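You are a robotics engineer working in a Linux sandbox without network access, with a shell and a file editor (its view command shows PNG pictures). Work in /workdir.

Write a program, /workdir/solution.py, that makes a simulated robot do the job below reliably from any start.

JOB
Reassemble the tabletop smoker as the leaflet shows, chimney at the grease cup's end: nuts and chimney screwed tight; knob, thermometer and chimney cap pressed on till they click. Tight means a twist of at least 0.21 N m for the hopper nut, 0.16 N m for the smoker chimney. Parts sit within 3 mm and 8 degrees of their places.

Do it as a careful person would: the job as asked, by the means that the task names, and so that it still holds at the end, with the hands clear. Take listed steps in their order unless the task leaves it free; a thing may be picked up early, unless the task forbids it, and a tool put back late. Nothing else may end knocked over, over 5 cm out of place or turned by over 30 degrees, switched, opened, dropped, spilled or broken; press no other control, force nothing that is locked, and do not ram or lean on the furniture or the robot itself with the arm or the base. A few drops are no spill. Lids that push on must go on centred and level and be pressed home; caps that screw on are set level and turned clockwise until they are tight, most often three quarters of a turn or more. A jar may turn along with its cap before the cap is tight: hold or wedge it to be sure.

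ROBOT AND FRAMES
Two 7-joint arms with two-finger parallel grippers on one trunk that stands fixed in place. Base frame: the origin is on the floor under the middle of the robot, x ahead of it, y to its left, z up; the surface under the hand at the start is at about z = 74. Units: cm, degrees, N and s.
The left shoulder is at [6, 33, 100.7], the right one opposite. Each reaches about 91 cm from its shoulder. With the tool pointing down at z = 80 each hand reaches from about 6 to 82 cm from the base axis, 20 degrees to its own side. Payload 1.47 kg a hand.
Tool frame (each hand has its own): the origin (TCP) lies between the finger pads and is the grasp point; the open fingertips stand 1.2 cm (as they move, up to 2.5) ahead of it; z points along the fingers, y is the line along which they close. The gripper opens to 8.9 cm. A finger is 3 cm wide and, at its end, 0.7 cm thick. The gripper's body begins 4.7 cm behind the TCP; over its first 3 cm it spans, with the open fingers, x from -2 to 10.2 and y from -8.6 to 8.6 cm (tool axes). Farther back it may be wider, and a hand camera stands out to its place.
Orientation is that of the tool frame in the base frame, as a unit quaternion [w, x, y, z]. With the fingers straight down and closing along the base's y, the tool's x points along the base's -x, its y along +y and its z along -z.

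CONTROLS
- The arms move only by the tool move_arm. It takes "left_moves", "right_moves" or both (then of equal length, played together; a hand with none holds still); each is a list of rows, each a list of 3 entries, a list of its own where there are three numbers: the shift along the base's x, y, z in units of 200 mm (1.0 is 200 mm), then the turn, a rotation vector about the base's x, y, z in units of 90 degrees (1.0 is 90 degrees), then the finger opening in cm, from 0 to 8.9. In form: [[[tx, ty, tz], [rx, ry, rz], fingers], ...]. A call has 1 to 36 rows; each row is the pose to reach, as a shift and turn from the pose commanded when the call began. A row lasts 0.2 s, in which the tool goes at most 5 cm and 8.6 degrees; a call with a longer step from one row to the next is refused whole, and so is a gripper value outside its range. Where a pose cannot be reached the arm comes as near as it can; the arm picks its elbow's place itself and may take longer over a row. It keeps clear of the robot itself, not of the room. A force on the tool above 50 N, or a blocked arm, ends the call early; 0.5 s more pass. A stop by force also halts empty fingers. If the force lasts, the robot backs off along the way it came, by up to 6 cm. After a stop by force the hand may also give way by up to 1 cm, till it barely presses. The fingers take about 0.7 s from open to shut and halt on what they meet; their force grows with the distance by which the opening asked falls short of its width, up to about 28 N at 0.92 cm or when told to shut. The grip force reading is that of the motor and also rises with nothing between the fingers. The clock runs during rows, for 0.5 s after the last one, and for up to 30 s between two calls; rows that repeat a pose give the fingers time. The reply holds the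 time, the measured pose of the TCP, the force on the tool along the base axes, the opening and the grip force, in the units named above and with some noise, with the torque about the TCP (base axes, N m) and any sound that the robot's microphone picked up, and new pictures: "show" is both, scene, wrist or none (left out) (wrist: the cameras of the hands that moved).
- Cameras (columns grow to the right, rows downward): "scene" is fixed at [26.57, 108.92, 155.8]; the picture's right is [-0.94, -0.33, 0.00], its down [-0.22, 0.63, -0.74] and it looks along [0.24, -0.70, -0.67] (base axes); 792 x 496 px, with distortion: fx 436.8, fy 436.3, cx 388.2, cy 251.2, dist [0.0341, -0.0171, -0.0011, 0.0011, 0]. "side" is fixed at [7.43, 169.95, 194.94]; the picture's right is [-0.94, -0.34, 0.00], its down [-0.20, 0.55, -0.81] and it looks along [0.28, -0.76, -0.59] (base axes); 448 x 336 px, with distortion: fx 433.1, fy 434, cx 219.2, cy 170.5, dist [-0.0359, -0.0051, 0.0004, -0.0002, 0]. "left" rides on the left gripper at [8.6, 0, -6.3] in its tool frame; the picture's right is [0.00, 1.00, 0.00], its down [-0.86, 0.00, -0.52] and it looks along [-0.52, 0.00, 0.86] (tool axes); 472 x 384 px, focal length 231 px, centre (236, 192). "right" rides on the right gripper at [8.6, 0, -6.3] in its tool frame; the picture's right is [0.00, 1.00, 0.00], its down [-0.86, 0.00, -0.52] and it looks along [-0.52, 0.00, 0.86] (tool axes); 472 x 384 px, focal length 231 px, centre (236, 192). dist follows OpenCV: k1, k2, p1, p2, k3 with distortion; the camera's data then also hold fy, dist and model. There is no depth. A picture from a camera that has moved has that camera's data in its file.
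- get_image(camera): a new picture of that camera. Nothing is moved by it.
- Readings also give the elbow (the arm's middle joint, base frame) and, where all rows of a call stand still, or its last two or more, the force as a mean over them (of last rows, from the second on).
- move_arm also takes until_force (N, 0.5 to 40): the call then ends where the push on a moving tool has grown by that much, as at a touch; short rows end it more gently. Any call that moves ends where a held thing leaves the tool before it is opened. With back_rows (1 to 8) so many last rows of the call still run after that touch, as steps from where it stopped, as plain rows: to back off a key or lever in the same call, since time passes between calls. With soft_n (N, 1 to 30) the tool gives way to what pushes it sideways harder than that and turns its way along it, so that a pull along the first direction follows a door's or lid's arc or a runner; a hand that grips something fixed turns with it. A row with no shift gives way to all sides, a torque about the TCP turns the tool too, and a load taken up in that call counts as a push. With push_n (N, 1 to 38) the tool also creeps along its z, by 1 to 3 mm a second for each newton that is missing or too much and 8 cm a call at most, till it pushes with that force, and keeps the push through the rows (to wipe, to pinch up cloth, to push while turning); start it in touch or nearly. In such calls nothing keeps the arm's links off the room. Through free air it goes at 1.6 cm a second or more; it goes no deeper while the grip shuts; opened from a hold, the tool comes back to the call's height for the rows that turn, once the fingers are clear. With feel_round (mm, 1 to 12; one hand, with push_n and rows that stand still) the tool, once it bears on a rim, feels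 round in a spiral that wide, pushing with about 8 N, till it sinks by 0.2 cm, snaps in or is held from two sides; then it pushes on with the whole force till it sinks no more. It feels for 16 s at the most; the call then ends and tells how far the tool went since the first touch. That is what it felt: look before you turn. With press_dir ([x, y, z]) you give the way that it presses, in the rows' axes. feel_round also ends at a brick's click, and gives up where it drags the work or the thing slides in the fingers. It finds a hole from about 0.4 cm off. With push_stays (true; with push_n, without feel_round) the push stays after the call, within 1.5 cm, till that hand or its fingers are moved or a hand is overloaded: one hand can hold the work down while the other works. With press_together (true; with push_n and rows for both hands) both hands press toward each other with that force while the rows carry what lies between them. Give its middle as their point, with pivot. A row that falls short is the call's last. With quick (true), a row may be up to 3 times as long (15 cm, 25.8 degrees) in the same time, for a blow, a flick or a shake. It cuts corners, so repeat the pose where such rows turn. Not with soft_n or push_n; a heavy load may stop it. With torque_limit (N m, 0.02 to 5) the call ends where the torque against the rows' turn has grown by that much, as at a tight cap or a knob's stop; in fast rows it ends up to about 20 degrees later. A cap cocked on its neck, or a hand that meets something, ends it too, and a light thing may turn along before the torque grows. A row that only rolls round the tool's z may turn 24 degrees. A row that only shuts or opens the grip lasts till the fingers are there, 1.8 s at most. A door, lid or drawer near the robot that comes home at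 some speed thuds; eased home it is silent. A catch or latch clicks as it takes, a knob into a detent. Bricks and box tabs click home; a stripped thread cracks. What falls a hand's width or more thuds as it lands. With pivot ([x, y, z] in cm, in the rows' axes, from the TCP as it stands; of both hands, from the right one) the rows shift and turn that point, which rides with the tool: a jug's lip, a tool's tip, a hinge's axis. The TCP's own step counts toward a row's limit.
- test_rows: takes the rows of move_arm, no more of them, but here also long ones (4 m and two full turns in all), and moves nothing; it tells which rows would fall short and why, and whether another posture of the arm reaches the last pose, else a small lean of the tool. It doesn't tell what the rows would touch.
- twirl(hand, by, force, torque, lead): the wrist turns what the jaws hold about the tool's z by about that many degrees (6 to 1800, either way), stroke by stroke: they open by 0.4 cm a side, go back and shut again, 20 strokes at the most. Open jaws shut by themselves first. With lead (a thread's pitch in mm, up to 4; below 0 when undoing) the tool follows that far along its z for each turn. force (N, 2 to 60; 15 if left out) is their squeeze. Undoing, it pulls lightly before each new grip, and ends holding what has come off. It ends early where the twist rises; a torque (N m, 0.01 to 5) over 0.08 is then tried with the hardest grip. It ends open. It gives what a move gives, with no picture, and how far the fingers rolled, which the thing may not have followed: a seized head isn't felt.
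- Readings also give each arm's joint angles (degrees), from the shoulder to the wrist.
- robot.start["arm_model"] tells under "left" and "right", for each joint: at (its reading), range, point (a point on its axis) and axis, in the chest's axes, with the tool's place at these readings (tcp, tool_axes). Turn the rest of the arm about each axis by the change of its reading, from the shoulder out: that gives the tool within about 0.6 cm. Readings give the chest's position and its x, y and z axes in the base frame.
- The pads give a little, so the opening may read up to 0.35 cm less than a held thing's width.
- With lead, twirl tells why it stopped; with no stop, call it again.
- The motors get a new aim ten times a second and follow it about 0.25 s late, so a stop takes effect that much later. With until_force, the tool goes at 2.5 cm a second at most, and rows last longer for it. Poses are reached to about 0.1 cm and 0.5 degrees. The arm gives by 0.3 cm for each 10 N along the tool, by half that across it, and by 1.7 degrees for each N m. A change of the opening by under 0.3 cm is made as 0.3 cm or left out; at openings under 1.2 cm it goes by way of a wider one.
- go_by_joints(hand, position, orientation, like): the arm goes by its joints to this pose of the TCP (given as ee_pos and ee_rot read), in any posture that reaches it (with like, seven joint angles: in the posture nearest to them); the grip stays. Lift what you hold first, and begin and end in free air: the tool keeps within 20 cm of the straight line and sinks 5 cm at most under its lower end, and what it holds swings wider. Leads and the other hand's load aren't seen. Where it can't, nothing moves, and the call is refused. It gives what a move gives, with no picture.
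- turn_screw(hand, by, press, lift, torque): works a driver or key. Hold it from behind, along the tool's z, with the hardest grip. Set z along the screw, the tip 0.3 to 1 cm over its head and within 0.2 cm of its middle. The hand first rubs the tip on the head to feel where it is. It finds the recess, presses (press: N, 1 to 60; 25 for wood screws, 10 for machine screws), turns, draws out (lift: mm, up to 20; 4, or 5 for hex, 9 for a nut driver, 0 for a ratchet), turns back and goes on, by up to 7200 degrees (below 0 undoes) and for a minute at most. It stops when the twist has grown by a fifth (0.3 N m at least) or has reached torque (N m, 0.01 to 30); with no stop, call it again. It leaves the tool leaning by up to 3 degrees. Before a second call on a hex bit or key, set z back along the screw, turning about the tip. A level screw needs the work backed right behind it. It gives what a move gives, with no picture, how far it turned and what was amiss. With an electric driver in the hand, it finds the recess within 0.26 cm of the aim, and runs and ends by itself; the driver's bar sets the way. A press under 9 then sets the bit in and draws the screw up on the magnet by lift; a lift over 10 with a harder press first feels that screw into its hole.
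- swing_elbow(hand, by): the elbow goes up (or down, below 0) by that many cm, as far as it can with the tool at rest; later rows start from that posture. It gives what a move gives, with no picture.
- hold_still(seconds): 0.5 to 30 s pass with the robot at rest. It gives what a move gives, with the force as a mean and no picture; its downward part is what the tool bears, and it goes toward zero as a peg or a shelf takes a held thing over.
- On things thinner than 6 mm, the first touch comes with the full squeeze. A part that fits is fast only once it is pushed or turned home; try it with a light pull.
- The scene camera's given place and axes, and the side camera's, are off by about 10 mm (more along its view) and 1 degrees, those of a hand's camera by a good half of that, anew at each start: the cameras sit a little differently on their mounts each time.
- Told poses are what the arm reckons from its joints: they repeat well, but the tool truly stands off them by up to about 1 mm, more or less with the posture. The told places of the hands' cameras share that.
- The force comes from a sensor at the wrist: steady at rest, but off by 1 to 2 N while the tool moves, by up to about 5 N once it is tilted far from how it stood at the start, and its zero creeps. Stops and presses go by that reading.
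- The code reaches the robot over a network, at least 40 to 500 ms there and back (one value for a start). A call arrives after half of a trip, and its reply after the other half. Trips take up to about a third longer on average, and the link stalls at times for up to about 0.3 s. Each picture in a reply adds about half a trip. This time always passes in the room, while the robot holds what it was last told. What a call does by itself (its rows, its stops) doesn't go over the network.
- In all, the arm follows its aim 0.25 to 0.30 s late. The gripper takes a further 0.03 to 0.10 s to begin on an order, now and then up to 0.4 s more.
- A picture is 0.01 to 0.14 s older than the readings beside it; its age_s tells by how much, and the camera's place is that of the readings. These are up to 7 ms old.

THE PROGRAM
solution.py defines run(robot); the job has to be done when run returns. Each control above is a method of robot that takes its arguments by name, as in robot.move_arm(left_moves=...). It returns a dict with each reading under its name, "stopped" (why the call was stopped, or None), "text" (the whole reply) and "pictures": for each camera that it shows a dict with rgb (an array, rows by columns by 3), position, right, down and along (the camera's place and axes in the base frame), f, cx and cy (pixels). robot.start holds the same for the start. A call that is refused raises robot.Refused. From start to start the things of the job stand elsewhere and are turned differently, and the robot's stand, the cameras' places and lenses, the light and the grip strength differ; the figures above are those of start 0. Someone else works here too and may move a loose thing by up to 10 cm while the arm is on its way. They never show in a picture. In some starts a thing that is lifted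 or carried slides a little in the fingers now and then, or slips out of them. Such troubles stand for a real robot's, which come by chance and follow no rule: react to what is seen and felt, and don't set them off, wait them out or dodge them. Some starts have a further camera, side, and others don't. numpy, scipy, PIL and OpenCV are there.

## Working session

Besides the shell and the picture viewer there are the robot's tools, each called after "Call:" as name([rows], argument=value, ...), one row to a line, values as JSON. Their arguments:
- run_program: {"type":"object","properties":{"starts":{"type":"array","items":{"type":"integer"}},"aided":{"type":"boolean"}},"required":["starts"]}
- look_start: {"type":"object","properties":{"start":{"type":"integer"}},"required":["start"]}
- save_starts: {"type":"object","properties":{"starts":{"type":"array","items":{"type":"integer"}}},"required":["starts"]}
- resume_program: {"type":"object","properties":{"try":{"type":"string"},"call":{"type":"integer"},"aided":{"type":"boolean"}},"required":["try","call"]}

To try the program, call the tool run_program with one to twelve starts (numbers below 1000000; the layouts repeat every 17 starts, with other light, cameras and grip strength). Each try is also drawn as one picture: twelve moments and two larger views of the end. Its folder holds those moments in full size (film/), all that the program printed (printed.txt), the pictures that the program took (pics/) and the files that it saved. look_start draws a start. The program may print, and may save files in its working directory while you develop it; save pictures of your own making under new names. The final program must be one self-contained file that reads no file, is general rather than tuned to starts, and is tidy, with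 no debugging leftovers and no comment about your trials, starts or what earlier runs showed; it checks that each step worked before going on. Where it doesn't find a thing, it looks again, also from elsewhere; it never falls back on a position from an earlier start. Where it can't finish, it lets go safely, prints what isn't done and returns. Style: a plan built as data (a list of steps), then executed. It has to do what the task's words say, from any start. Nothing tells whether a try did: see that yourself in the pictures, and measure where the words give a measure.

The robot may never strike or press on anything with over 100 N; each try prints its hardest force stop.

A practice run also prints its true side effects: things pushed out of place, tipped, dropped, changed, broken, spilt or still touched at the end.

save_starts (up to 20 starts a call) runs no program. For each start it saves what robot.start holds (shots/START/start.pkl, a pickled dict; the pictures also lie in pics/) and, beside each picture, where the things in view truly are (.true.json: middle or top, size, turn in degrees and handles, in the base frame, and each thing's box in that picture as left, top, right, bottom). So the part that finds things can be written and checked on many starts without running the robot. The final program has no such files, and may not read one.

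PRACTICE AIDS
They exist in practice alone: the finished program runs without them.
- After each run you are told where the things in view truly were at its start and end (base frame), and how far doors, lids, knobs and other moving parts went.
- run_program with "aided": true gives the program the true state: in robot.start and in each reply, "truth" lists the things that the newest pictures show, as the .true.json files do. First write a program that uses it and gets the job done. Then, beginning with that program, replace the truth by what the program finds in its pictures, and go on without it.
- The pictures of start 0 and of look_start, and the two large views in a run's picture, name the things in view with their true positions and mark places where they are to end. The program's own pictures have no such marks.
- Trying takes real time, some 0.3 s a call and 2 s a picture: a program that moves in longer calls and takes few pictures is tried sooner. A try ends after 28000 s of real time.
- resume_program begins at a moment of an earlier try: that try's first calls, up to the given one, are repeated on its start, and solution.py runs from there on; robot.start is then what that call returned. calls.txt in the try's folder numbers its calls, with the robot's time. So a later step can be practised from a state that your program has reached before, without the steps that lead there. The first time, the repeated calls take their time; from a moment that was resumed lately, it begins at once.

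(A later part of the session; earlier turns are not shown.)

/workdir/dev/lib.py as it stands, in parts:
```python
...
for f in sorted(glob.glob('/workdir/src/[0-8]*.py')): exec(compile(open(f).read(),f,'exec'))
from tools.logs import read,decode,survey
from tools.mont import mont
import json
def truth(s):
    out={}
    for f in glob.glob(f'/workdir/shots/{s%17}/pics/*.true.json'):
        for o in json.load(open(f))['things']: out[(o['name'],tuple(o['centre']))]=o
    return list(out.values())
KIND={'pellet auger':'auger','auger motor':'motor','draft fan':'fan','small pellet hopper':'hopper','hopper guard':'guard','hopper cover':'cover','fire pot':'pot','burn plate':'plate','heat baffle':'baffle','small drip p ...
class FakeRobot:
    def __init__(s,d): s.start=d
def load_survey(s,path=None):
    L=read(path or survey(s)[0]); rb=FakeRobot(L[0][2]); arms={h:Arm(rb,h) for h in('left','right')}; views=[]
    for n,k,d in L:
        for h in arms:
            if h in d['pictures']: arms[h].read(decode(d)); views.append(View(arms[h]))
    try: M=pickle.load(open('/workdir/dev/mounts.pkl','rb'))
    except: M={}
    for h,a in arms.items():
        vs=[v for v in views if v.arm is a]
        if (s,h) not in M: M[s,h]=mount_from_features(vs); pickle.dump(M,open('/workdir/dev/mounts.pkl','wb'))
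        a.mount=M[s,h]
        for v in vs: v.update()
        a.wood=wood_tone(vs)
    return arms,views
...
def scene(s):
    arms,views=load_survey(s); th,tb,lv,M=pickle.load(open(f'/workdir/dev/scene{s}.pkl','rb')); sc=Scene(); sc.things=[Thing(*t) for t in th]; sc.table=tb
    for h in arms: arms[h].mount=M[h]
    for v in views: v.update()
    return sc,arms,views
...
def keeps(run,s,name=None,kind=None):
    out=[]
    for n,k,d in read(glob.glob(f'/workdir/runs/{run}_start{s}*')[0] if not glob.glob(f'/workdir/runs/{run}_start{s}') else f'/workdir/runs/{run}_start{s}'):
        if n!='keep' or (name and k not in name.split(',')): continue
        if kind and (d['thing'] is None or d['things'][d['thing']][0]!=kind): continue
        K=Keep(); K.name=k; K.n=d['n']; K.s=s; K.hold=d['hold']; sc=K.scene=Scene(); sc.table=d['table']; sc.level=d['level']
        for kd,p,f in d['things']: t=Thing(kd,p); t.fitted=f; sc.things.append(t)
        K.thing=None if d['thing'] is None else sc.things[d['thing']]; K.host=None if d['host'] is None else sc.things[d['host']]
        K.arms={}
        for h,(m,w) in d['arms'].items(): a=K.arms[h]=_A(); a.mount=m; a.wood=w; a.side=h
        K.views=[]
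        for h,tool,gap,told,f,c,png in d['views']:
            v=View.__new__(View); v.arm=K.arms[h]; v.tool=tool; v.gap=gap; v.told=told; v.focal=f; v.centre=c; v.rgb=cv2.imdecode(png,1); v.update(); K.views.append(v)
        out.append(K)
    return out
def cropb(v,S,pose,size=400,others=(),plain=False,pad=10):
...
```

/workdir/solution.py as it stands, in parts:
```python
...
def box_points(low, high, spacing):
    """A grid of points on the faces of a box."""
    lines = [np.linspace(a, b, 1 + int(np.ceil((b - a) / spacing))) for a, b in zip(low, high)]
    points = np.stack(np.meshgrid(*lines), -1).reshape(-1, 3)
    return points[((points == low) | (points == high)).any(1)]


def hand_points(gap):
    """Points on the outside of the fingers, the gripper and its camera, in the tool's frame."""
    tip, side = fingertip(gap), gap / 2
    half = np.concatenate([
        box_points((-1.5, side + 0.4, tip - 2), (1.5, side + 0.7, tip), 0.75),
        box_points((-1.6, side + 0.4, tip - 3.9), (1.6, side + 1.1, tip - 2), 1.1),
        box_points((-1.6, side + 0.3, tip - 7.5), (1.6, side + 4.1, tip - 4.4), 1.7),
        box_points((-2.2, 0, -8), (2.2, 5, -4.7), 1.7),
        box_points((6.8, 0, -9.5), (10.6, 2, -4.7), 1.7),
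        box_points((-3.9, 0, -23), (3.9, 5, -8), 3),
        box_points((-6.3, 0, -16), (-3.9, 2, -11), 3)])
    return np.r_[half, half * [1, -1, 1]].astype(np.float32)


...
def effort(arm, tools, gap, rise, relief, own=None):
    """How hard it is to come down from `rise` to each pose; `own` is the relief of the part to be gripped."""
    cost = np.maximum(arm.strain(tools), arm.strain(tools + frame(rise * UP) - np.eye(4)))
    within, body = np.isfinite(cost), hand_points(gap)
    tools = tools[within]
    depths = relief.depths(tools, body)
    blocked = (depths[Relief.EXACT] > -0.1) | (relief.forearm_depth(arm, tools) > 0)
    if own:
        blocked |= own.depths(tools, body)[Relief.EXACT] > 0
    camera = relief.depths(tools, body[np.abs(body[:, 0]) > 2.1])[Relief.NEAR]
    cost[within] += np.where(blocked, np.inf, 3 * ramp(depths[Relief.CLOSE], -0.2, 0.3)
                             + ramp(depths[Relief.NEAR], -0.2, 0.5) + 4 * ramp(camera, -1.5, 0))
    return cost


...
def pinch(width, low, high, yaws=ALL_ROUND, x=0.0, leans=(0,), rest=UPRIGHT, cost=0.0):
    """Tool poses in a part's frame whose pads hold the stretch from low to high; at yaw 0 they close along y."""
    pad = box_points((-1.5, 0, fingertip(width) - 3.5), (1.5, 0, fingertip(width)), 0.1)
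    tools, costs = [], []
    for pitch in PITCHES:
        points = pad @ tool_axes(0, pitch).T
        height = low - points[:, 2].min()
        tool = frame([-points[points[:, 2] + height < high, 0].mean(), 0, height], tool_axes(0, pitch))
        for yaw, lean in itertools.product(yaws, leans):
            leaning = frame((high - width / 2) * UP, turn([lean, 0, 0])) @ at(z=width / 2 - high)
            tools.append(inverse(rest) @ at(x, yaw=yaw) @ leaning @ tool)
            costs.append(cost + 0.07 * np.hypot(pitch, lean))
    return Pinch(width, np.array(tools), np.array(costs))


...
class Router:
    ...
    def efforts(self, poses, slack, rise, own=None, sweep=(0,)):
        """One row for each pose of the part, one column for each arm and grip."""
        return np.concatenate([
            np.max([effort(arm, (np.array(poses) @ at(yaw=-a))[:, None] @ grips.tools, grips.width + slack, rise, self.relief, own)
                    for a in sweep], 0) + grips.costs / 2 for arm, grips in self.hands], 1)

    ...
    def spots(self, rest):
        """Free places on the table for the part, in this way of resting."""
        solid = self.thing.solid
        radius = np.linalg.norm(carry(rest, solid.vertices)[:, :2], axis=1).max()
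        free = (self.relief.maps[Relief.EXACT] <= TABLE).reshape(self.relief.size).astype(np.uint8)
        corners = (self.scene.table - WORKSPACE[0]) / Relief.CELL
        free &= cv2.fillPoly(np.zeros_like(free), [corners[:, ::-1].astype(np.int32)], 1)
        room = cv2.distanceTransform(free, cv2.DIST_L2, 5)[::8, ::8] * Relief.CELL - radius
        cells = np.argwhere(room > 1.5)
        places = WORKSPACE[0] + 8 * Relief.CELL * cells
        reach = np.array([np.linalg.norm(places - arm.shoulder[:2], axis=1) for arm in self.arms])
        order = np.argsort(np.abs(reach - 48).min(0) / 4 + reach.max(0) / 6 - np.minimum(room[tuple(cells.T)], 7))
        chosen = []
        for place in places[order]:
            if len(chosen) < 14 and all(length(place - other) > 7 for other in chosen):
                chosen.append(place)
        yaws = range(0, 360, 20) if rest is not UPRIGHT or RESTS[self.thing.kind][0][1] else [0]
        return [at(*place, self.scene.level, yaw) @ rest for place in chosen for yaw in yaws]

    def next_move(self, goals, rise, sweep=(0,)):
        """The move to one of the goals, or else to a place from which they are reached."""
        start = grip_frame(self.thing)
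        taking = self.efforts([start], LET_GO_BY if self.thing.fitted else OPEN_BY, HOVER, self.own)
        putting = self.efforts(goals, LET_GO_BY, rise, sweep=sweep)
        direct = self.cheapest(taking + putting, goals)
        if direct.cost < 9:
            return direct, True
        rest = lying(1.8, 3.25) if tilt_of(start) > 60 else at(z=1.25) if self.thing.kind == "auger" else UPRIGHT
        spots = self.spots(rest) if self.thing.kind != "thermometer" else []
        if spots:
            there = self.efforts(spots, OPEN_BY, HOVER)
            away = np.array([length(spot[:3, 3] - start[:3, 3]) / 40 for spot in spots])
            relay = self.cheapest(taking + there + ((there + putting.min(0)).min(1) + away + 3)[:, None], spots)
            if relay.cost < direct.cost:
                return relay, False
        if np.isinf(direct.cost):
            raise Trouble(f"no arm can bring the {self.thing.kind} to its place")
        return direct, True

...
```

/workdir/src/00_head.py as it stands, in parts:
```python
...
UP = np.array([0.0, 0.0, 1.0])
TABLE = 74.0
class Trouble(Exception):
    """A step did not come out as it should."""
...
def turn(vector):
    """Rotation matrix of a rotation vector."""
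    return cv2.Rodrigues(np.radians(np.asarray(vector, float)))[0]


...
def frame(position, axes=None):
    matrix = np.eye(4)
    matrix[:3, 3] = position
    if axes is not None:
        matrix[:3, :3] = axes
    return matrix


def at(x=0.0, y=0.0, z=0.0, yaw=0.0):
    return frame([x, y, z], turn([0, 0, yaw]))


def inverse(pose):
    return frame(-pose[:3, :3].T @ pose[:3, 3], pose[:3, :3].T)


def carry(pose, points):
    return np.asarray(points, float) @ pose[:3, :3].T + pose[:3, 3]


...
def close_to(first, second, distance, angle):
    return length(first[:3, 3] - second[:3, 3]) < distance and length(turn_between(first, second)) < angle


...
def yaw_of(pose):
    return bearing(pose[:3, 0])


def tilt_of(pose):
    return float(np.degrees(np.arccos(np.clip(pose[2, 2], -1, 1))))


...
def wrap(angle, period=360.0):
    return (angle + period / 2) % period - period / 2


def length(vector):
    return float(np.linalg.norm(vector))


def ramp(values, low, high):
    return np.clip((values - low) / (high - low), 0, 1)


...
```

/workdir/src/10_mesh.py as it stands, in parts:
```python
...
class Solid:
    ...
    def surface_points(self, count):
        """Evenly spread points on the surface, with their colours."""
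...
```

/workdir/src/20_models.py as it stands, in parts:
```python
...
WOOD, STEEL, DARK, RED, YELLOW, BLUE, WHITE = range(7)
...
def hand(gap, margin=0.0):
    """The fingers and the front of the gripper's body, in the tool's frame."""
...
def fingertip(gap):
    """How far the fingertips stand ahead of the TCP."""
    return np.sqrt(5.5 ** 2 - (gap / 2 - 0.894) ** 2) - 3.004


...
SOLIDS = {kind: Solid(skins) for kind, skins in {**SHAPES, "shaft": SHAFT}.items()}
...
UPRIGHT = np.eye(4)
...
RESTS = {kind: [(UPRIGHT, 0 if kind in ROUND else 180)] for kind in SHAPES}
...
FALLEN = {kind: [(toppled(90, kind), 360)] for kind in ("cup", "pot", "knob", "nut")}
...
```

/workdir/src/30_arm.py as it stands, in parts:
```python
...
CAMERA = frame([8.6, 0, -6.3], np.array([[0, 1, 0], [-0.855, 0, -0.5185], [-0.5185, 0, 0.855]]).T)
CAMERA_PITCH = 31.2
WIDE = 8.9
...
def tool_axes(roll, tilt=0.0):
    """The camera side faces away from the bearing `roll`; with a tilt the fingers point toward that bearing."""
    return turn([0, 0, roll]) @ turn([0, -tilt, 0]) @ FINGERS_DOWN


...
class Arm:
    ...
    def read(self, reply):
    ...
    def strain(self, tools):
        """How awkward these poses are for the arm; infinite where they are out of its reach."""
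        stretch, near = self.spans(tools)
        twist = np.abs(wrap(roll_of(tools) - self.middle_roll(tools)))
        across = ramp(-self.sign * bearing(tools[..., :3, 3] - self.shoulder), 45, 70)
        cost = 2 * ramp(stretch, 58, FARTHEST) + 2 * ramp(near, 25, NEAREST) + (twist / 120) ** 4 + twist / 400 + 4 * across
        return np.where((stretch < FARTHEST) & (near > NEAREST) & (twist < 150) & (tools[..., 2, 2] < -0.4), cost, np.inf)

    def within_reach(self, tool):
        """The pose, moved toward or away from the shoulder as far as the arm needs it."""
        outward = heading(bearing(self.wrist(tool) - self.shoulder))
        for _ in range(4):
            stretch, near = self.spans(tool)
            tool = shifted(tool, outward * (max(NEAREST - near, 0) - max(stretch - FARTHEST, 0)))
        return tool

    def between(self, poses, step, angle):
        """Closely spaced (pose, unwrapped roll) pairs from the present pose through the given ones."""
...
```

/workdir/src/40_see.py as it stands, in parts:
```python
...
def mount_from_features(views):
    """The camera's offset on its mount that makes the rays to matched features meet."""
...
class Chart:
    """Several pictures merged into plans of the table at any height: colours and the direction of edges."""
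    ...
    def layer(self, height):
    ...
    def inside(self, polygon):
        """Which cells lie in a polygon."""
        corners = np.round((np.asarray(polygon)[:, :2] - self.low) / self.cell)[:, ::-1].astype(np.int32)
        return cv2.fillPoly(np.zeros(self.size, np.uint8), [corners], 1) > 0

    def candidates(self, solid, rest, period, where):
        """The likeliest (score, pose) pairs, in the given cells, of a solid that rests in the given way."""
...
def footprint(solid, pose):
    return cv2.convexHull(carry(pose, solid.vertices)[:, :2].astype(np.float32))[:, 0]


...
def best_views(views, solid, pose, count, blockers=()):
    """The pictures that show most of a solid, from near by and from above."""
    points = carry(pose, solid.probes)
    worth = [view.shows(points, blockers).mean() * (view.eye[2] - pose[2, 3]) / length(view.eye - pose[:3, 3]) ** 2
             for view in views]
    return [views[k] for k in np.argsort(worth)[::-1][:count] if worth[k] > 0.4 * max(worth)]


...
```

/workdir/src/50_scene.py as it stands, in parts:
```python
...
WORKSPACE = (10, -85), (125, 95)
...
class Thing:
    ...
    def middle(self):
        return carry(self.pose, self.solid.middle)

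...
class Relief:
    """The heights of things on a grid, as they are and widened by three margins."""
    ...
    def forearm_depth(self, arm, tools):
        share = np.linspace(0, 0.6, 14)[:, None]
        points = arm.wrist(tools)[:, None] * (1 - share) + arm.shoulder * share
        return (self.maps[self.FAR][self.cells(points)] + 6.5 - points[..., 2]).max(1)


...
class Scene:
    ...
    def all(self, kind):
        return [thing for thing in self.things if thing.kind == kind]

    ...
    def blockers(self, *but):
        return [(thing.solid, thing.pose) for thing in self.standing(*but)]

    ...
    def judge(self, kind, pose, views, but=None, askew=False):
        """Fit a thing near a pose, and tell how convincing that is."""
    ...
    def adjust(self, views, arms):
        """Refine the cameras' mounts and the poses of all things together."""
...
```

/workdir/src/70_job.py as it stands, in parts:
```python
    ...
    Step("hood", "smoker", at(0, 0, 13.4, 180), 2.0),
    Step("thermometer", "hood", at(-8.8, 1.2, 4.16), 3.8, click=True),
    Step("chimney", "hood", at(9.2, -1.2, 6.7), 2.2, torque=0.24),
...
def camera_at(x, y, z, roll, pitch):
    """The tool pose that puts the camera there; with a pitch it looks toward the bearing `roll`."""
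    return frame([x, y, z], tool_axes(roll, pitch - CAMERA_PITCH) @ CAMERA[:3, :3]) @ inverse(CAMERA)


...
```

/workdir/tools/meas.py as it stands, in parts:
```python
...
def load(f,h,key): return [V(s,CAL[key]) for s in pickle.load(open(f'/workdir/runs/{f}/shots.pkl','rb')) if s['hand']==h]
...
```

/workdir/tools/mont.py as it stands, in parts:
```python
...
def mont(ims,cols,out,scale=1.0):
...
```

```bash
cd /workdir; cat > src/60_plan.py <<'EOF'


# ---------------------------------------------------------------- room to move

def box_points(low, high, spacing):
    """A grid of points on the faces of a box."""
    lines = [np.linspace(a, b, 1 + int(np.ceil((b - a) / spacing))) for a, b in zip(low, high)]
    points = np.stack(np.meshgrid(*lines), -1).reshape(-1, 3)
    return points[((points == low) | (points == high)).any(1)]


def hand_points(gap):
    """Points on the outside of the fingers, the gripper and its camera, in the tool's frame."""
    tip, side = fingertip(gap), gap / 2
    half = np.concatenate([
        box_points((-1.5, side + 0.4, tip - 2), (1.5, side + 0.7, tip), 0.75),
        box_points((-1.6, side + 0.4, tip - 3.9), (1.6, side + 1.1, tip - 2), 1.1),
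        box_points((-1.6, side + 0.3, tip - 7.5), (1.6, side + 4.1, tip - 4.4), 1.7),
        box_points((-2.2, 0, -8), (2.2, 5, -4.7), 1.7),
        box_points((6.8, 0, -9.5), (10.6, 2, -4.7), 1.7),
        box_points((-3.9, 0, -23), (3.9, 5, -8), 3),
        box_points((-6.3, 0, -16), (-3.9, 2, -11), 3)])
    return np.r_[half, half * [1, -1, 1]].astype(np.float32)


def effort(arm, tools, gap, rise, relief, own=None):
    """How hard it is to come down from `rise` to each pose; `own` is the relief of the part to be gripped."""
    tilts = np.degrees(np.arccos(np.clip(-tools[..., 2, 2], -1, 1)))
    cost = np.maximum(arm.strain(tools), arm.strain(tools + frame(rise * UP) - np.eye(4)))
    cost += tilts / 20 + 0.25 * (tilts > 6) + 0.3 * arm.parked
    within, body = np.isfinite(cost), hand_points(gap)
    tools = tools[within]
    depths = relief.depths(tools, body)
    blocked = (depths[Relief.EXACT] > -0.1) | (relief.forearm_depth(arm, tools) > 0)
    if own:
        blocked |= own.depths(tools, body)[Relief.EXACT] > 0
    camera = relief.depths(tools, body[np.abs(body[:, 0]) > 2.1])[Relief.NEAR]
    cost[within] += np.where(blocked, np.inf, 3 * ramp(depths[Relief.CLOSE], -0.2, 0.3)
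                             + ramp(depths[Relief.NEAR], -0.2, 0.5) + 4 * ramp(camera, -1.5, 0))
    return cost


def flight(arm, goal, opening, relief, step, angle):
    """Poses that lead the hand and its load over everything on the table, as near above the goal as there is room."""
    body = np.r_[hand_points(arm.gap), hand_points(opening)]
    if arm.load:
        body = np.r_[body, carry(arm.load.hold, arm.load.solid.surface_points(400)[0]).astype(np.float32)]
    path = np.array([arm.pose] + [pose for pose, _ in arm.between([goal], step, angle)])
    apart = np.abs(np.subtract.outer(*[np.arange(len(path))] * 2))
    from_ends = np.linalg.norm(path[:, None, :2, 3] - path[[0, -1], :2, 3], axis=2).min(1)
    floor = TABLE + np.minimum(from_ends, 11) - (path[:, 2, :3] @ body.T).min(1)
    for _ in range(3):
        depths = np.maximum(relief.depths(path, body)[Relief.FAR] + 1.5, relief.forearm_depth(arm, path) + 1)
        needs = (path[:, 2, 3] + depths - 2.5 * np.maximum(apart - 1, 0)).max(1)
        path[:, 2, 3] = np.max([path[:, 2, 3], needs, floor], 0)
        path = np.array([arm.within_reach(pose) for pose in path])
    return [path[0]] * 2 * int(path[0][2, 3] > arm.pose[2, 3] + 1) + list(path[1:])


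def camera_at(x, y, z, roll, pitch):
    """The tool pose that puts the camera there; with a pitch it looks toward the bearing `roll`."""
    return frame([x, y, z], tool_axes(roll, pitch - CAMERA_PITCH) @ CAMERA[:3, :3]) @ inverse(CAMERA)


def viewpoints(arms, relief, point, count):
    """Arms and poses from which a camera looks down at a point, from different sides."""
    aims = np.array(list(itertools.product(range(0, 360, 20), (0, 12, 24, 36, 48), (26, 32))))
    eyes = np.array([point + distance * turn([0, 0, roll]) @ turn([0, -pitch, 0]) @ UP for roll, pitch, distance in aims])
    tools = np.array([camera_at(*eye, roll, pitch) for eye, (roll, pitch, _) in zip(eyes, aims)])
    costs = np.array([effort(arm, tools, WIDE, 0, relief) + aims[:, 1] / 8 for arm in arms])
    for _ in range(count if np.isfinite(costs).any() else 0):
        k, n = np.unravel_index(costs.argmin(), costs.shape)
        yield arms[k], tools[n]
        costs += 8 * ramp(np.linalg.norm(eyes - eyes[n], axis=1), 14, 0)
        costs[k] -= 2


# ---------------------------------------------------------------- grips

Pinch = namedtuple("Pinch", "width centre tools costs")
Move = namedtuple("Move", "cost arm pinch grip goal")
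PITCHES = (0, 10, -10, 20, -20, 30, -30, 38, -38, 45, -45, 52, -52, 58, -58)
ALL_ROUND, ALONG_X, ALONG_Y = tuple(range(0, 360, 20)), (90, 270), (0, 180)
HOVER, OPEN_BY, LET_GO_BY, SQUEEZE = 6.0, 1.6, 0.7, 1.3


def pinch(width, low, high, yaws=ALL_ROUND, x=0.0, leans=(0,), rest=UPRIGHT, cost=0.0, tilt_cost=0.0):
    """Tool poses in a part's frame whose pads hold the stretch from low to high; at yaw 0 they close along y."""
    pad = box_points((-1.5, 0, fingertip(width) - 3.5), (1.5, 0, fingertip(width)), 0.1)
    tools, costs = [], []
    for pitch in PITCHES:
        points = pad @ tool_axes(0, pitch).T
        height = low - points[:, 2].min()
        tool = frame([-points[points[:, 2] + height < high, 0].mean(), 0, height], tool_axes(0, pitch))
        for yaw, lean in itertools.product(yaws, leans):
            leaning = frame((high - width / 2) * UP, turn([lean, 0, 0])) @ at(z=width / 2 - high)
            tools.append(inverse(rest) @ at(x, yaw=yaw) @ leaning @ tool)
            costs.append(cost + tilt_cost * np.hypot(pitch, lean))
    return Pinch(width, carry(inverse(rest), [x, 0, (low + high) / 2]), np.array(tools), np.array(costs))


GRIPS = {
    "knob": [pinch(2.95, 0.35, 1.8)],
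    "fan": [pinch(2.0, 3.2, 5.6, ALONG_Y)],
    "motor": [pinch(4.0, 2.15, 4.3, ALONG_X), pinch(3.8, 2.3, 4.5, ALONG_Y, cost=0.5)],
    "auger": [pinch(2.48, -0.7, 1.25, ALONG_Y)],
    "hopper": [pinch(0.28, 6.7, 9.1, ALONG_X, x) for x in (5.35, -5.35)],
    "nut": [pinch(2.9, 0.3, 1.45)],
    "guard": [pinch(0.39, 0.65, 2.4, ALONG_X), pinch(3.2, 0.65, 2.4, ALONG_Y, cost=2)],
    "cover": [pinch(2.33, 1.15, 2.9)],
    "cup": [pinch(4.35, 3.0, 4.8)],
    "pot": [pinch(5.58, 1.6, 3.6)],
    "plate": [pinch(1.0, 2.3, 3.9)],
    "baffle": [pinch(0.39, 5.1, 6.25, ALONG_Y), pinch(4.0, 5.1, 6.25, ALONG_X, cost=2)],
    "pan": [pinch(0.39, 0.55, 1.8, ALONG_Y), pinch(6.0, 0.55, 1.8, ALONG_X, cost=2)],
    "grate": [pinch(0.39, 0.7, 2.4, ALONG_X), pinch(3.4, 0.7, 2.4, ALONG_Y, cost=2)],
    "hood": [pinch(1.36, 8.4, 10.66, ALONG_Y, leans=PITCHES, tilt_cost=0.18)],
    "thermometer": [pinch(4.2, 2.7, 3.7)],
    "chimney": [pinch(3.6, 4.0, 6.5)],
    "cap": [pinch(1.97, 1.3, 2.36)],
}
# Grips across a part that lies on its side: its width there, and how far from its middle toward its top.
CROSSWISE = {kind: [pinch(width, 0.3, high, ALONG_Y, x, rest=(RESTS[kind][1:] or FALLEN[kind])[0][0]) for x in places]
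             for kind, width, high, places in (
                 ("chimney", 3.6, 3.3, [0.3]), ("cup", 4.35, 3.9, [0.7]), ("pot", 5.58, 5.0, [0.3, 0.9]),
                 ("fan", 5.55, 1.96, [0.6]), ("knob", 2.95, 2.6, [0.5, 0.9]), ("nut", 2.9, 2.6, [0.6, 1.0]))}


class Router:
    """Chooses the arm and the grip for a part, and a place on the table to change them."""

    def __init__(self, scene, arms, thing):
        self.scene, self.arms, self.thing = scene, arms, thing
        self.relief, self.lying = Relief(scene.blockers(thing)), tilt_of(thing.plain_pose) > 70
        self.hands = list(itertools.product(arms, GRIPS[thing.kind] + CROSSWISE.get(thing.kind, []) * self.lying))
        if thing.holder:
            self.hands.append((thing.holder, thing.pinch._replace(tools=thing.grip[None], costs=np.zeros(1))))
        self.columns = [(arm, grips, tool) for arm, grips in self.hands for tool in grips.tools]

    def efforts(self, poses, slack, rise, own=None):
        """One row for each pose of the part, one column for each arm and grip."""
        return np.concatenate([effort(arm, np.array(poses)[:, None] @ grips.tools, grips.width + slack, rise, self.relief, own)
                               for arm, grips in self.hands], 1)

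    def taking(self):
        """For each column what it costs to get the part into the hand."""
        thing = self.thing
        if thing.holder:
            return np.r_[np.full(len(self.columns) - 1, np.inf), 0]
        own = Relief([(thing.solid, thing.pose)])
        wide, narrow = (self.efforts([thing.plain_pose], slack, HOVER, own)[0] for slack in (OPEN_BY, LET_GO_BY))
        return np.minimum(wide, narrow + 2) + [
            sum(4 for other, grip in thing.shunned if other is arm and close_to(grip, tool, 3, 25)) for arm, _, tool in self.columns]

    def putting(self, goals, rise):
        return self.efforts(goals, LET_GO_BY, rise) + np.concatenate([grips.costs for _, grips in self.hands])

    def cheapest(self, costs, goals):
        row, column = np.unravel_index(costs.argmin(), costs.shape)
        return Move(costs[row, column], *self.columns[column], goals[row])

    def spots(self, rest):
        """Free places on the table for the part, in this way of resting."""
        radius = np.linalg.norm(carry(rest, self.thing.solid.vertices)[:, :2], axis=1).max()
        free = (self.relief.maps[Relief.EXACT] <= TABLE).reshape(self.relief.size).astype(np.uint8)
        corners = (self.scene.table - WORKSPACE[0]) / Relief.CELL
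        free &= cv2.fillPoly(np.zeros_like(free), [corners[:, ::-1].astype(np.int32)], 1)
        room = cv2.distanceTransform(free, cv2.DIST_L2, 5)[::8, ::8] * Relief.CELL - radius
        cells = np.argwhere(room > min(1.5, room.max() - 0.1))
        places = WORKSPACE[0] + 8 * Relief.CELL * cells
        reach = np.array([np.linalg.norm(places - arm.shoulder[:2], axis=1) for arm in self.arms])
        order = np.argsort(np.abs(reach - 48).min(0) / 4 + reach.max(0) / 6 - np.minimum(room[tuple(cells.T)], 7))
        chosen = []
        for place in places[order]:
            if len(chosen) < 14 and all(length(place - other) > 7 for other in chosen):
                chosen.append(place)
        return [at(*place, self.scene.level, yaw) @ rest for place in chosen for yaw in range(0, 360, 20 if self.thing.kind != "hood" else 30)]

    def plain_rest(self):
        kind = self.thing.kind
        return at(z=1.25) if kind == "auger" else FALLEN[kind][0][0] if kind == "thermometer" else UPRIGHT

    def route(self, goals, rise, rest):
        """The move to one of the goals, or else to a spot from which they are reached; and whether it is the former."""
        taking, putting = self.taking(), self.putting(goals, rise)
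        direct = self.cheapest(taking + putting, goals)
        if direct.cost > 8:
            spots = self.spots(rest)
            there = self.efforts(spots, OPEN_BY, HOVER)
            away = np.array([length(spot[:3, 3] - self.thing.pose[:3, 3]) / 40 for spot in spots])
            relay = self.cheapest(taking + there + ((there + putting.min(0)).min(1) + away + 4)[:, None], spots)
            if relay.cost < direct.cost:
                return relay, False
        if np.isinf(direct.cost):
            raise Trouble(f"no arm can bring the {self.thing.kind} to its place")
        return direct, True

    def next_move(self, goals, rise):
        """As `route`, but a part that lies on its side is stood up first."""
        if self.lying and self.thing.kind != "thermometer":
            pose = self.thing.plain_pose
            rest = at(z=-carry(frame([0, 0, 0], pose[:3, :3]), self.thing.solid.vertices)[:, 2].min()) @ frame(
                -(pose[:3, :3] @ self.thing.solid.middle) * [1, 1, 0], pose[:3, :3])
            return self.route(self.spots(UPRIGHT), HOVER, rest)[0], False
        return self.route(goals, rise, self.plain_rest())

    def poke(self):
        """The arm and the pose in which shut fingertips touch the middle of the part's top."""
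        top = self.thing.solid.vertices[:, 2].max()
        tools = self.thing.plain_pose @ pinch(0, top, top + 0.15).tools
        costs = np.array([effort(arm, tools, 0, HOVER, self.relief) for arm in self.arms])
        if np.isinf(costs.min()):
            raise Trouble(f"no arm can press on the {self.thing.kind}")
        k, n = np.unravel_index(costs.argmin(), costs.shape)
        return self.arms[k], tools[n]

    def stroke(self):
        """The arm, the pose from which it turns the part clockwise, and the angle for which it has room."""
        grips, options = GRIPS[self.thing.kind][0], []
        turns = np.array([at(*self.thing.pose[:3, 3], yaw=-angle) for angle in range(0, 360, 10)])
        tools = turns[:, None] @ grips.tools[::len(ALL_ROUND)]
        for arm in self.arms:
            worst = costs = effort(arm, tools, grips.width + LET_GO_BY, 3, self.relief)
            for count in range(1, 19):
                worst = np.maximum(worst, np.roll(costs, -count, 0))
                if count > 3:
                    best = np.unravel_index(worst.argmin(), worst.shape)
                    options.append((worst[best] + 40 / (count - 1), arm, tools[best], 10 * (count - 1)))
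        cost, *choice = min(options, key=score_of)
        if np.isinf(cost):
            raise Trouble(f"no arm can turn the {self.thing.kind}")
        return choice
EOF
cat > dev/det.py <<'EOF'
from dev.lib import *
import sys
def do(s,path=None):
    t=time.time(); arms,views=load_survey(s,path); sc=Scene(); LOG.notes=[]; miss=sc.survey(views); t1=time.time()
    scores=[x for n in LOG.notes if n[0]=='FOUND' for x in n[1]]
    sc.adjust(views,list(arms.values()))
    errs=[]
    for o in truth(s):
        k=KIND[o['name']]; ts=sc.all(k)
        if not ts: continue
        th=min(ts,key=lambda t:length(t.middle[:2]-o['centre'][:2])); e=th.middle[:2]-o['centre'][:2]; per=RESTS[k][0][1]
        ey=wrap(yaw_of(th.pose)-o['yaw'],180) if per else 0
        errs.append((k,e,ey))
    good=np.array([e for k,e,y in errs if length(e)<.25])
    sm=sc.all('smoker')[0].pose
    print(s,'%.0f+%.0fs'%(t1-t,time.time()-t1),miss or '','lvl %.2f'%sc.level,'sm',sm[:2,3].round(2),round(yaw_of(sm),1),'BAD',[(k,e.round(1).tolist(),round(y)) for k,e,y in errs if length(e)>.25 or abs(y)>2],
      'weak',[x for x in scores if x[1]<.38],flush=True)
    if '-v' in sys.argv: print('    ',' '.join('%s %s%s'%(k,((sc.all(k)[0].middle if k!='leaflet' else sc.all(k)[0].pose[:,3])[:2]).round(),round(yaw_of(sc.all(k)[0].pose)) if k in('leaflet','hood') else 'L' if tilt_of(sc.all(k)[0].pose)>40 else '') for k in('thermometer','hood','chimney','cap','leaflet') if sc.all(k)))
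    pickle.dump(([(t.kind,t.pose) for t in sc.things],sc.table,sc.level,{h:a.mount for h,a in arms.items()}),open(f'/workdir/dev/scene{s}.pkl','wb'))
    return sc,arms,views
if __name__=='__main__':
    for s in [int(a) for a in sys.argv[1:] if a[0]!='-']: do(s)
EOF
python - <<'EOF'
p='/workdir/dev/lib.py'; s=open(p).read()
s=s.replace("from tools.logs import read,decode,survey","""from tools.logs import read,decode
def survey(s):
    return sorted(glob.glob(f'/workdir/runs/01[2-9]_start{s}')+glob.glob(f'/workdir/runs/0[2-9]?_start{s}'))[:1] or glob.glob(f'/workdir/runs/009_start{s}') + glob.glob(f'/workdir/runs/01[01]_start{s}')
class LOG:
    notes=[]; loud=False
    def note(*a):
        LOG.notes.append(a)
        if LOG.loud: print(*a)
    def keep(*a): pass
np.set_printoptions(suppress=True,linewidth=200)""")
s=s.replace("""    for n,k,d in L:
        for h in arms:""","""    for n,k,d in L:
        if n=='keep': break
        for h in arms:""")
s=s.replace("if (s,h) not in M: M[s,h]=mount_from_features(vs); pickle.dump(M,open('/workdir/dev/mounts.pkl','wb'))\n        a.mount=M[s,h]","a.mount=mount_from_features(vs)")
s=s.replace("t.fitted=f","t.seated=f")
open(p,'w').write(s)
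EOF
mv src/70_job.py old/70_job_v1.py; cat > dev/both.sh <<'EOF'
export OMP_NUM_THREADS=1 OPENBLAS_NUM_THREADS=1
(python -m $@ 0 1 2 3 4 5 6 7 8 > /tmp/a.txt 2>&1 & python -m $@ 9 10 11 12 13 14 15 16 > /tmp/b.txt 2>&1; wait); cat /tmp/a.txt /tmp/b.txt
EOF
sh dev/both.sh dev.det -v
```

```text
0 24+2s ['auger'] lvl 74.05 sm [60.03 18.91] -90.1 BAD [] weak []
     thermometer [78. 12.] hood [88. 59.]-121 chimney [35. 69.]L cap [44. 33.] leaflet [85. 15.]-2
1 26+2s  lvl 73.98 sm [55.02 13.99] -90.0 BAD [] weak [('hood', 0.33), ('thermometer', 0.37), ('chimney', 0.37)]
     thermometer [75.  3.] hood [83. 50.]-168 chimney [39. 65.]L cap [50. 69.] leaflet [80.  5.]2
2 24+3s  lvl 74.03 sm [65.03 19.03] -90.0 BAD [('auger', [-0.5, 0.1], 0)] weak []
     thermometer [81. 19.] hood [93. 52.]17 chimney [47. 62.]L cap [59. 74.] leaflet [89. 14.]3
3 24+2s  lvl 73.96 sm [65.06  8.95] -90.1 BAD [] weak []
     thermometer [83.  7.] hood [93. 47.]23 chimney [44. 51.]L cap [45. 65.] leaflet [91.  1.]0
4 26+3s  lvl 74.03 sm [55.05 14.02] -89.9 BAD [('auger', [0.2, -0.3], 0)] weak []
     thermometer [73.  7.] hood [81. 49.]107 chimney [32. 60.]L cap [62. 51.] leaflet [79. 10.]0
5 23+2s  lvl 73.95 sm [50.04 19.  ] -90.0 BAD [('auger', [-0.2, -0.5], 0), ('grate', [0.6, -0.1], 0)] weak [('pot', 0.37), ('chimney', 0.21)]
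     thermometer [68.  2.] hood [75. 58.]-133 chimney [29. -8.]L cap [31. 73.] leaflet [73. 15.]0
6 21+2s  lvl 73.98 sm [54.92  8.98] -90.0 BAD [('auger', [41.0, -58.5], 22)] weak [('auger', 0.19)]
     thermometer [75.  2.] hood [80. 51.]-20 chimney [33. 57.]L cap [43. 65.] leaflet [80.  3.]-2
7 22+2s ['cradle'] lvl 73.96 sm [55.03 13.97] -90.1 BAD [] weak []
     thermometer [76. 17.] hood [80. 48.]3 chimney [37. 54.]L cap [33. 67.] leaflet [81.  5.]-1
8 21+2s  lvl 74.04 sm [60.09 13.94] -90.0 BAD [] weak []
     thermometer [75. 14.] hood [84. 50.]7 chimney [42. 57.]L cap [37. 69.] leaflet [83.  7.]-1
9 25+3s  lvl 73.97 sm [54.96 14.02] -90.0 BAD [('auger', [-0.0, 0.4], 0)] weak [('thermometer', 0.36), ('pot', 0.35)]
     thermometer [72.  8.] hood [76. 57.]-64 chimney [37. 58.]L cap [55. 68.] leaflet [79.  7.]5
10 25+3s  lvl 74.02 sm [54.98 18.97] -90.0 BAD [] weak []
     thermometer [73. 20.] hood [78. 54.]-170 chimney [37. 75.]L cap [28. 64.] leaflet [80.  4.]-3
11 24+3s  lvl 74.02 sm [59.93  9.02] -90.0 BAD [('auger', [-0.2, -0.3], 0)] weak [('thermometer', 0.36), ('pot', 0.35), ('chimney', 0.35)]
     thermometer [78.  5.] hood [83. 50.]125 chimney [39. 51.]L cap [58. 64.] leaflet [86.  1.]0
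12 22+2s  lvl 73.92 sm [69.95 19.06] -90.0 BAD [('pot', [42.4, -4.0], 0), ('hood', [-0.2, 0.2], 0)] weak [('stand', 0.3), ('pot', 0.26), ('cap', 0.21), ('chimney', 0.34)]
     thermometer [86. -9.] hood [89. 58.]106 chimney [97. 24.]L cap [53. 36.] leaflet [40. 57.]0
13 22+2s  lvl 73.94 sm [49.94 18.98] -90.0 BAD [('auger', [0.5, -0.1], -1)] weak []
     thermometer [65. 19.] hood [78. 57.]-143 chimney [23. 70.]L cap [30. 69.] leaflet [74. 11.]3
14 22+2s  lvl 73.98 sm [50.02  9.11] -89.9 BAD [] weak []
     thermometer [67. -2.] hood [74. 49.]46 chimney [45. 63.]L cap [25. 60.] leaflet [72.  7.]0
15 22+2s  lvl 73.99 sm [54.94  8.84] -90.1 BAD [('plate', [-0.1, -0.2], 0)] weak [('cradle', 0.37), ('leaflet', 0.34), ('thermometer', 0.3), ('chimney', 0.37)]
     thermometer [71. -4.] hood [84. 42.]120 chimney [29. 53.]L cap [43. 61.] leaflet [79.  2.]2
16 21+2s  lvl 74.01 sm [65.04  4.03] -90.1 BAD [] weak []
     thermometer [84. -5.] hood [87. 45.]-141 chimney [43. 58.]L cap [60. 59.] leaflet [90. -3.]1
```

```bash
cd /workdir; cat tools/mont.py; cat > dev/t.py <<'EOF'
from dev.lib import *
ims=[]
for s in (0,6):
    sc,arms,views=scene(s)
    o=[o for o in truth(s) if KIND[o['name']]=='auger'][0]; print(o['centre'],o['yaw'],[ (t.pose[:3,3].round(1),yaw_of(t.pose)) for t in sc.all('cradle')])
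    S=SOLIDS['auger']
    for roll in range(0,360,60):
        P=at(*o['centre'],o['yaw'])@frame([0,0,0],turn([roll,0,0])); g=sc.judge('auger',P,views,(sc.all('auger') or [None])[0]); print(roll,round(g.score,2),g.pose[:3,3].round(2))
    for v in best_views(views,S,P,3): ims.append(cropb(v,S,g.pose,300,plain=True,pad=25))
mont(ims,3,'v/a.png')
EOF
python -m dev.t
```

```text
import cv2,numpy as np,sys
def mont(ims,cols,out,scale=1.0):
    ims=[cv2.imread(i) if isinstance(i,str) else i for i in ims]
    if scale!=1: ims=[cv2.resize(i,None,fx=scale,fy=scale,interpolation=cv2.INTER_CUBIC if scale>1 else cv2.INTER_AREA) for i in ims]
    h=max(i.shape[0] for i in ims); w=max(i.shape[1] for i in ims)
    rows=(len(ims)+cols-1)//cols
    M=np.zeros((rows*h,cols*w,3),np.uint8)
    for k,i in enumerate(ims):
        if i.ndim==2: i=cv2.cvtColor(i,cv2.COLOR_GRAY2BGR)
        M[(k//cols)*h:(k//cols)*h+i.shape[0],(k%cols)*w:(k%cols)*w+i.shape[1]]=i
    cv2.imwrite(out,M)
if __name__=='__main__':
    mont(sys.argv[4:],int(sys.argv[2]),sys.argv[1],float(sys.argv[3]))
[47.4, -35.0, 75.2] 153.0 [(array([38.4, -8.6, 74. ]), np.float64(90.33309781796451))]
0 0.57 [ 47.58 -35.23  75.23]
60 0.57 [ 47.47 -35.17  75.23]
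120 0.57 [ 47.32 -35.11  75.22]
180 0.54 [ 46.98 -34.92  75.23]
240 0.54 [ 46.81 -34.85  75.22]
300 0.57 [ 47.95 -35.42  75.22]
[33.7, -6.9, 75.2] -22.0 [(array([ 33.4, -18.5,  74. ]), np.float64(90.06743283851343))]
0 0.42 [33.04 -6.67 75.01]
60 0.43 [33.48 -6.85 75.  ]
120 0.43 [33.63 -6.91 74.99]
180 0.42 [33.88 -7.02 74.99]
240 0.37 [34.33 -7.21 74.99]
300 0.43 [32.94 -6.63 75.01]
```

View /workdir/v/a.png

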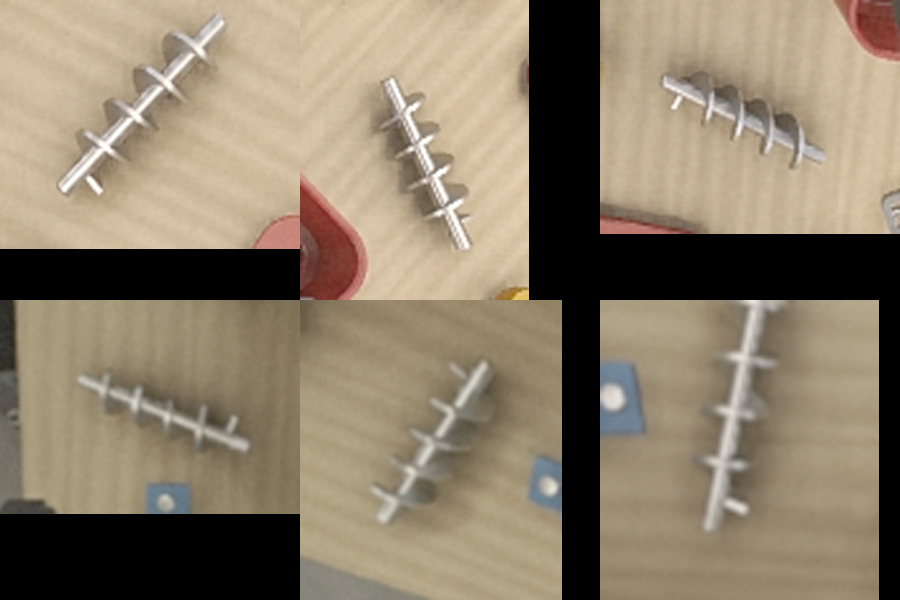

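```bash
cd /workdir; cat > dev/t.py <<'EOF'
from dev.lib import *
ims=[]
for s,kind in ((0,'auger'),(6,'auger'),(5,'chimney'),(12,'pot')):
    sc,arms,views=scene(s); S=SOLIDS[kind]
    sc.things=[t for t in sc.things if t.kind not in (kind,'chimney','auger')]
    chart=Chart(views,sc.table.min(0)-6,sc.table.max(0)+6,.3); chart.free=cv2.dilate(chart.inside(sc.table).astype(np.uint8),np.ones((3,3)))>0
    for t in sc.things:
        if t.kind!='cradle': chart.free&=~chart.inside(footprint(t.solid,t.pose))
    print(s,kind,[o['centre'] for o in truth(s) if KIND[o['name']]==kind],sc.table.min(0).round(),sc.table.max(0).round())
    for r in RESTS[kind]: print([(round(a,3),p[:2,3].round().tolist()) for a,p in chart.candidates(S,*r,chart.free)])
    L=chart.layer(TABLE+1.5).astype(float)/127
    im=np.stack([L[STEEL],np.hypot(L[7],L[8]),L[WOOD]*.5],-1); ims.append((np.clip(im,0,1)*255).astype(np.uint8)[::-1,::-1])
mont(ims,2,'v/a.png')
EOF
python -m dev.t
```

```text
0 auger [[47.4, -35.0, 75.2]] [ 30. -55.] [107.  81.]
[(0.353, [34.0, 69.0]), (0.306, [35.0, 72.0]), (0.254, [37.0, 80.0]), (0.25, [37.0, 70.0]), (0.248, [105.0, -40.0])]
[(0.303, [33.0, 69.0]), (0.28, [36.0, 71.0]), (0.28, [35.0, 72.0]), (0.276, [38.0, 80.0]), (0.27, [37.0, 80.0])]
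[(0.312, [35.0, 71.0]), (0.3, [36.0, 72.0]), (0.294, [35.0, 70.0]), (0.286, [34.0, 69.0]), (0.284, [48.0, -36.0])]
6 auger [[33.7, -6.9, 75.2]] [ 25. -65.] [102.  71.]
[(0.332, [32.0, 57.0]), (0.331, [33.0, 58.0]), (0.306, [76.0, -64.0]), (0.297, [75.0, -64.0]), (0.294, [74.0, -64.0])]
[(0.321, [34.0, 57.0]), (0.317, [33.0, 58.0]), (0.303, [32.0, 56.0]), (0.277, [34.0, 59.0]), (0.275, [76.0, -65.0])]
[(0.344, [33.0, 56.0]), (0.334, [33.0, 57.0]), (0.325, [75.0, -64.0]), (0.324, [78.0, -64.0]), (0.322, [34.0, -7.0])]
5 chimney [] [ 21. -55.] [96. 80.]
[(0.299, [22.0, -54.0]), (0.247, [22.0, 71.0]), (0.246, [22.0, 69.0]), (0.24, [34.0, 70.0]), (0.239, [27.0, 62.0])]
[(0.288, [94.0, 30.0]), (0.268, [94.0, -49.0]), (0.243, [38.0, 79.0]), (0.242, [31.0, -5.0]), (0.239, [97.0, 35.0])]
12 pot [[54.1, 34.7, 75.8]] [ 40. -54.] [106.  80.]
[(0.292, [97.0, 31.0]), (0.251, [97.0, 30.0]), (0.202, [96.0, 27.0]), (0.195, [97.0, 12.0]), (0.189, [96.0, -5.0])]
```

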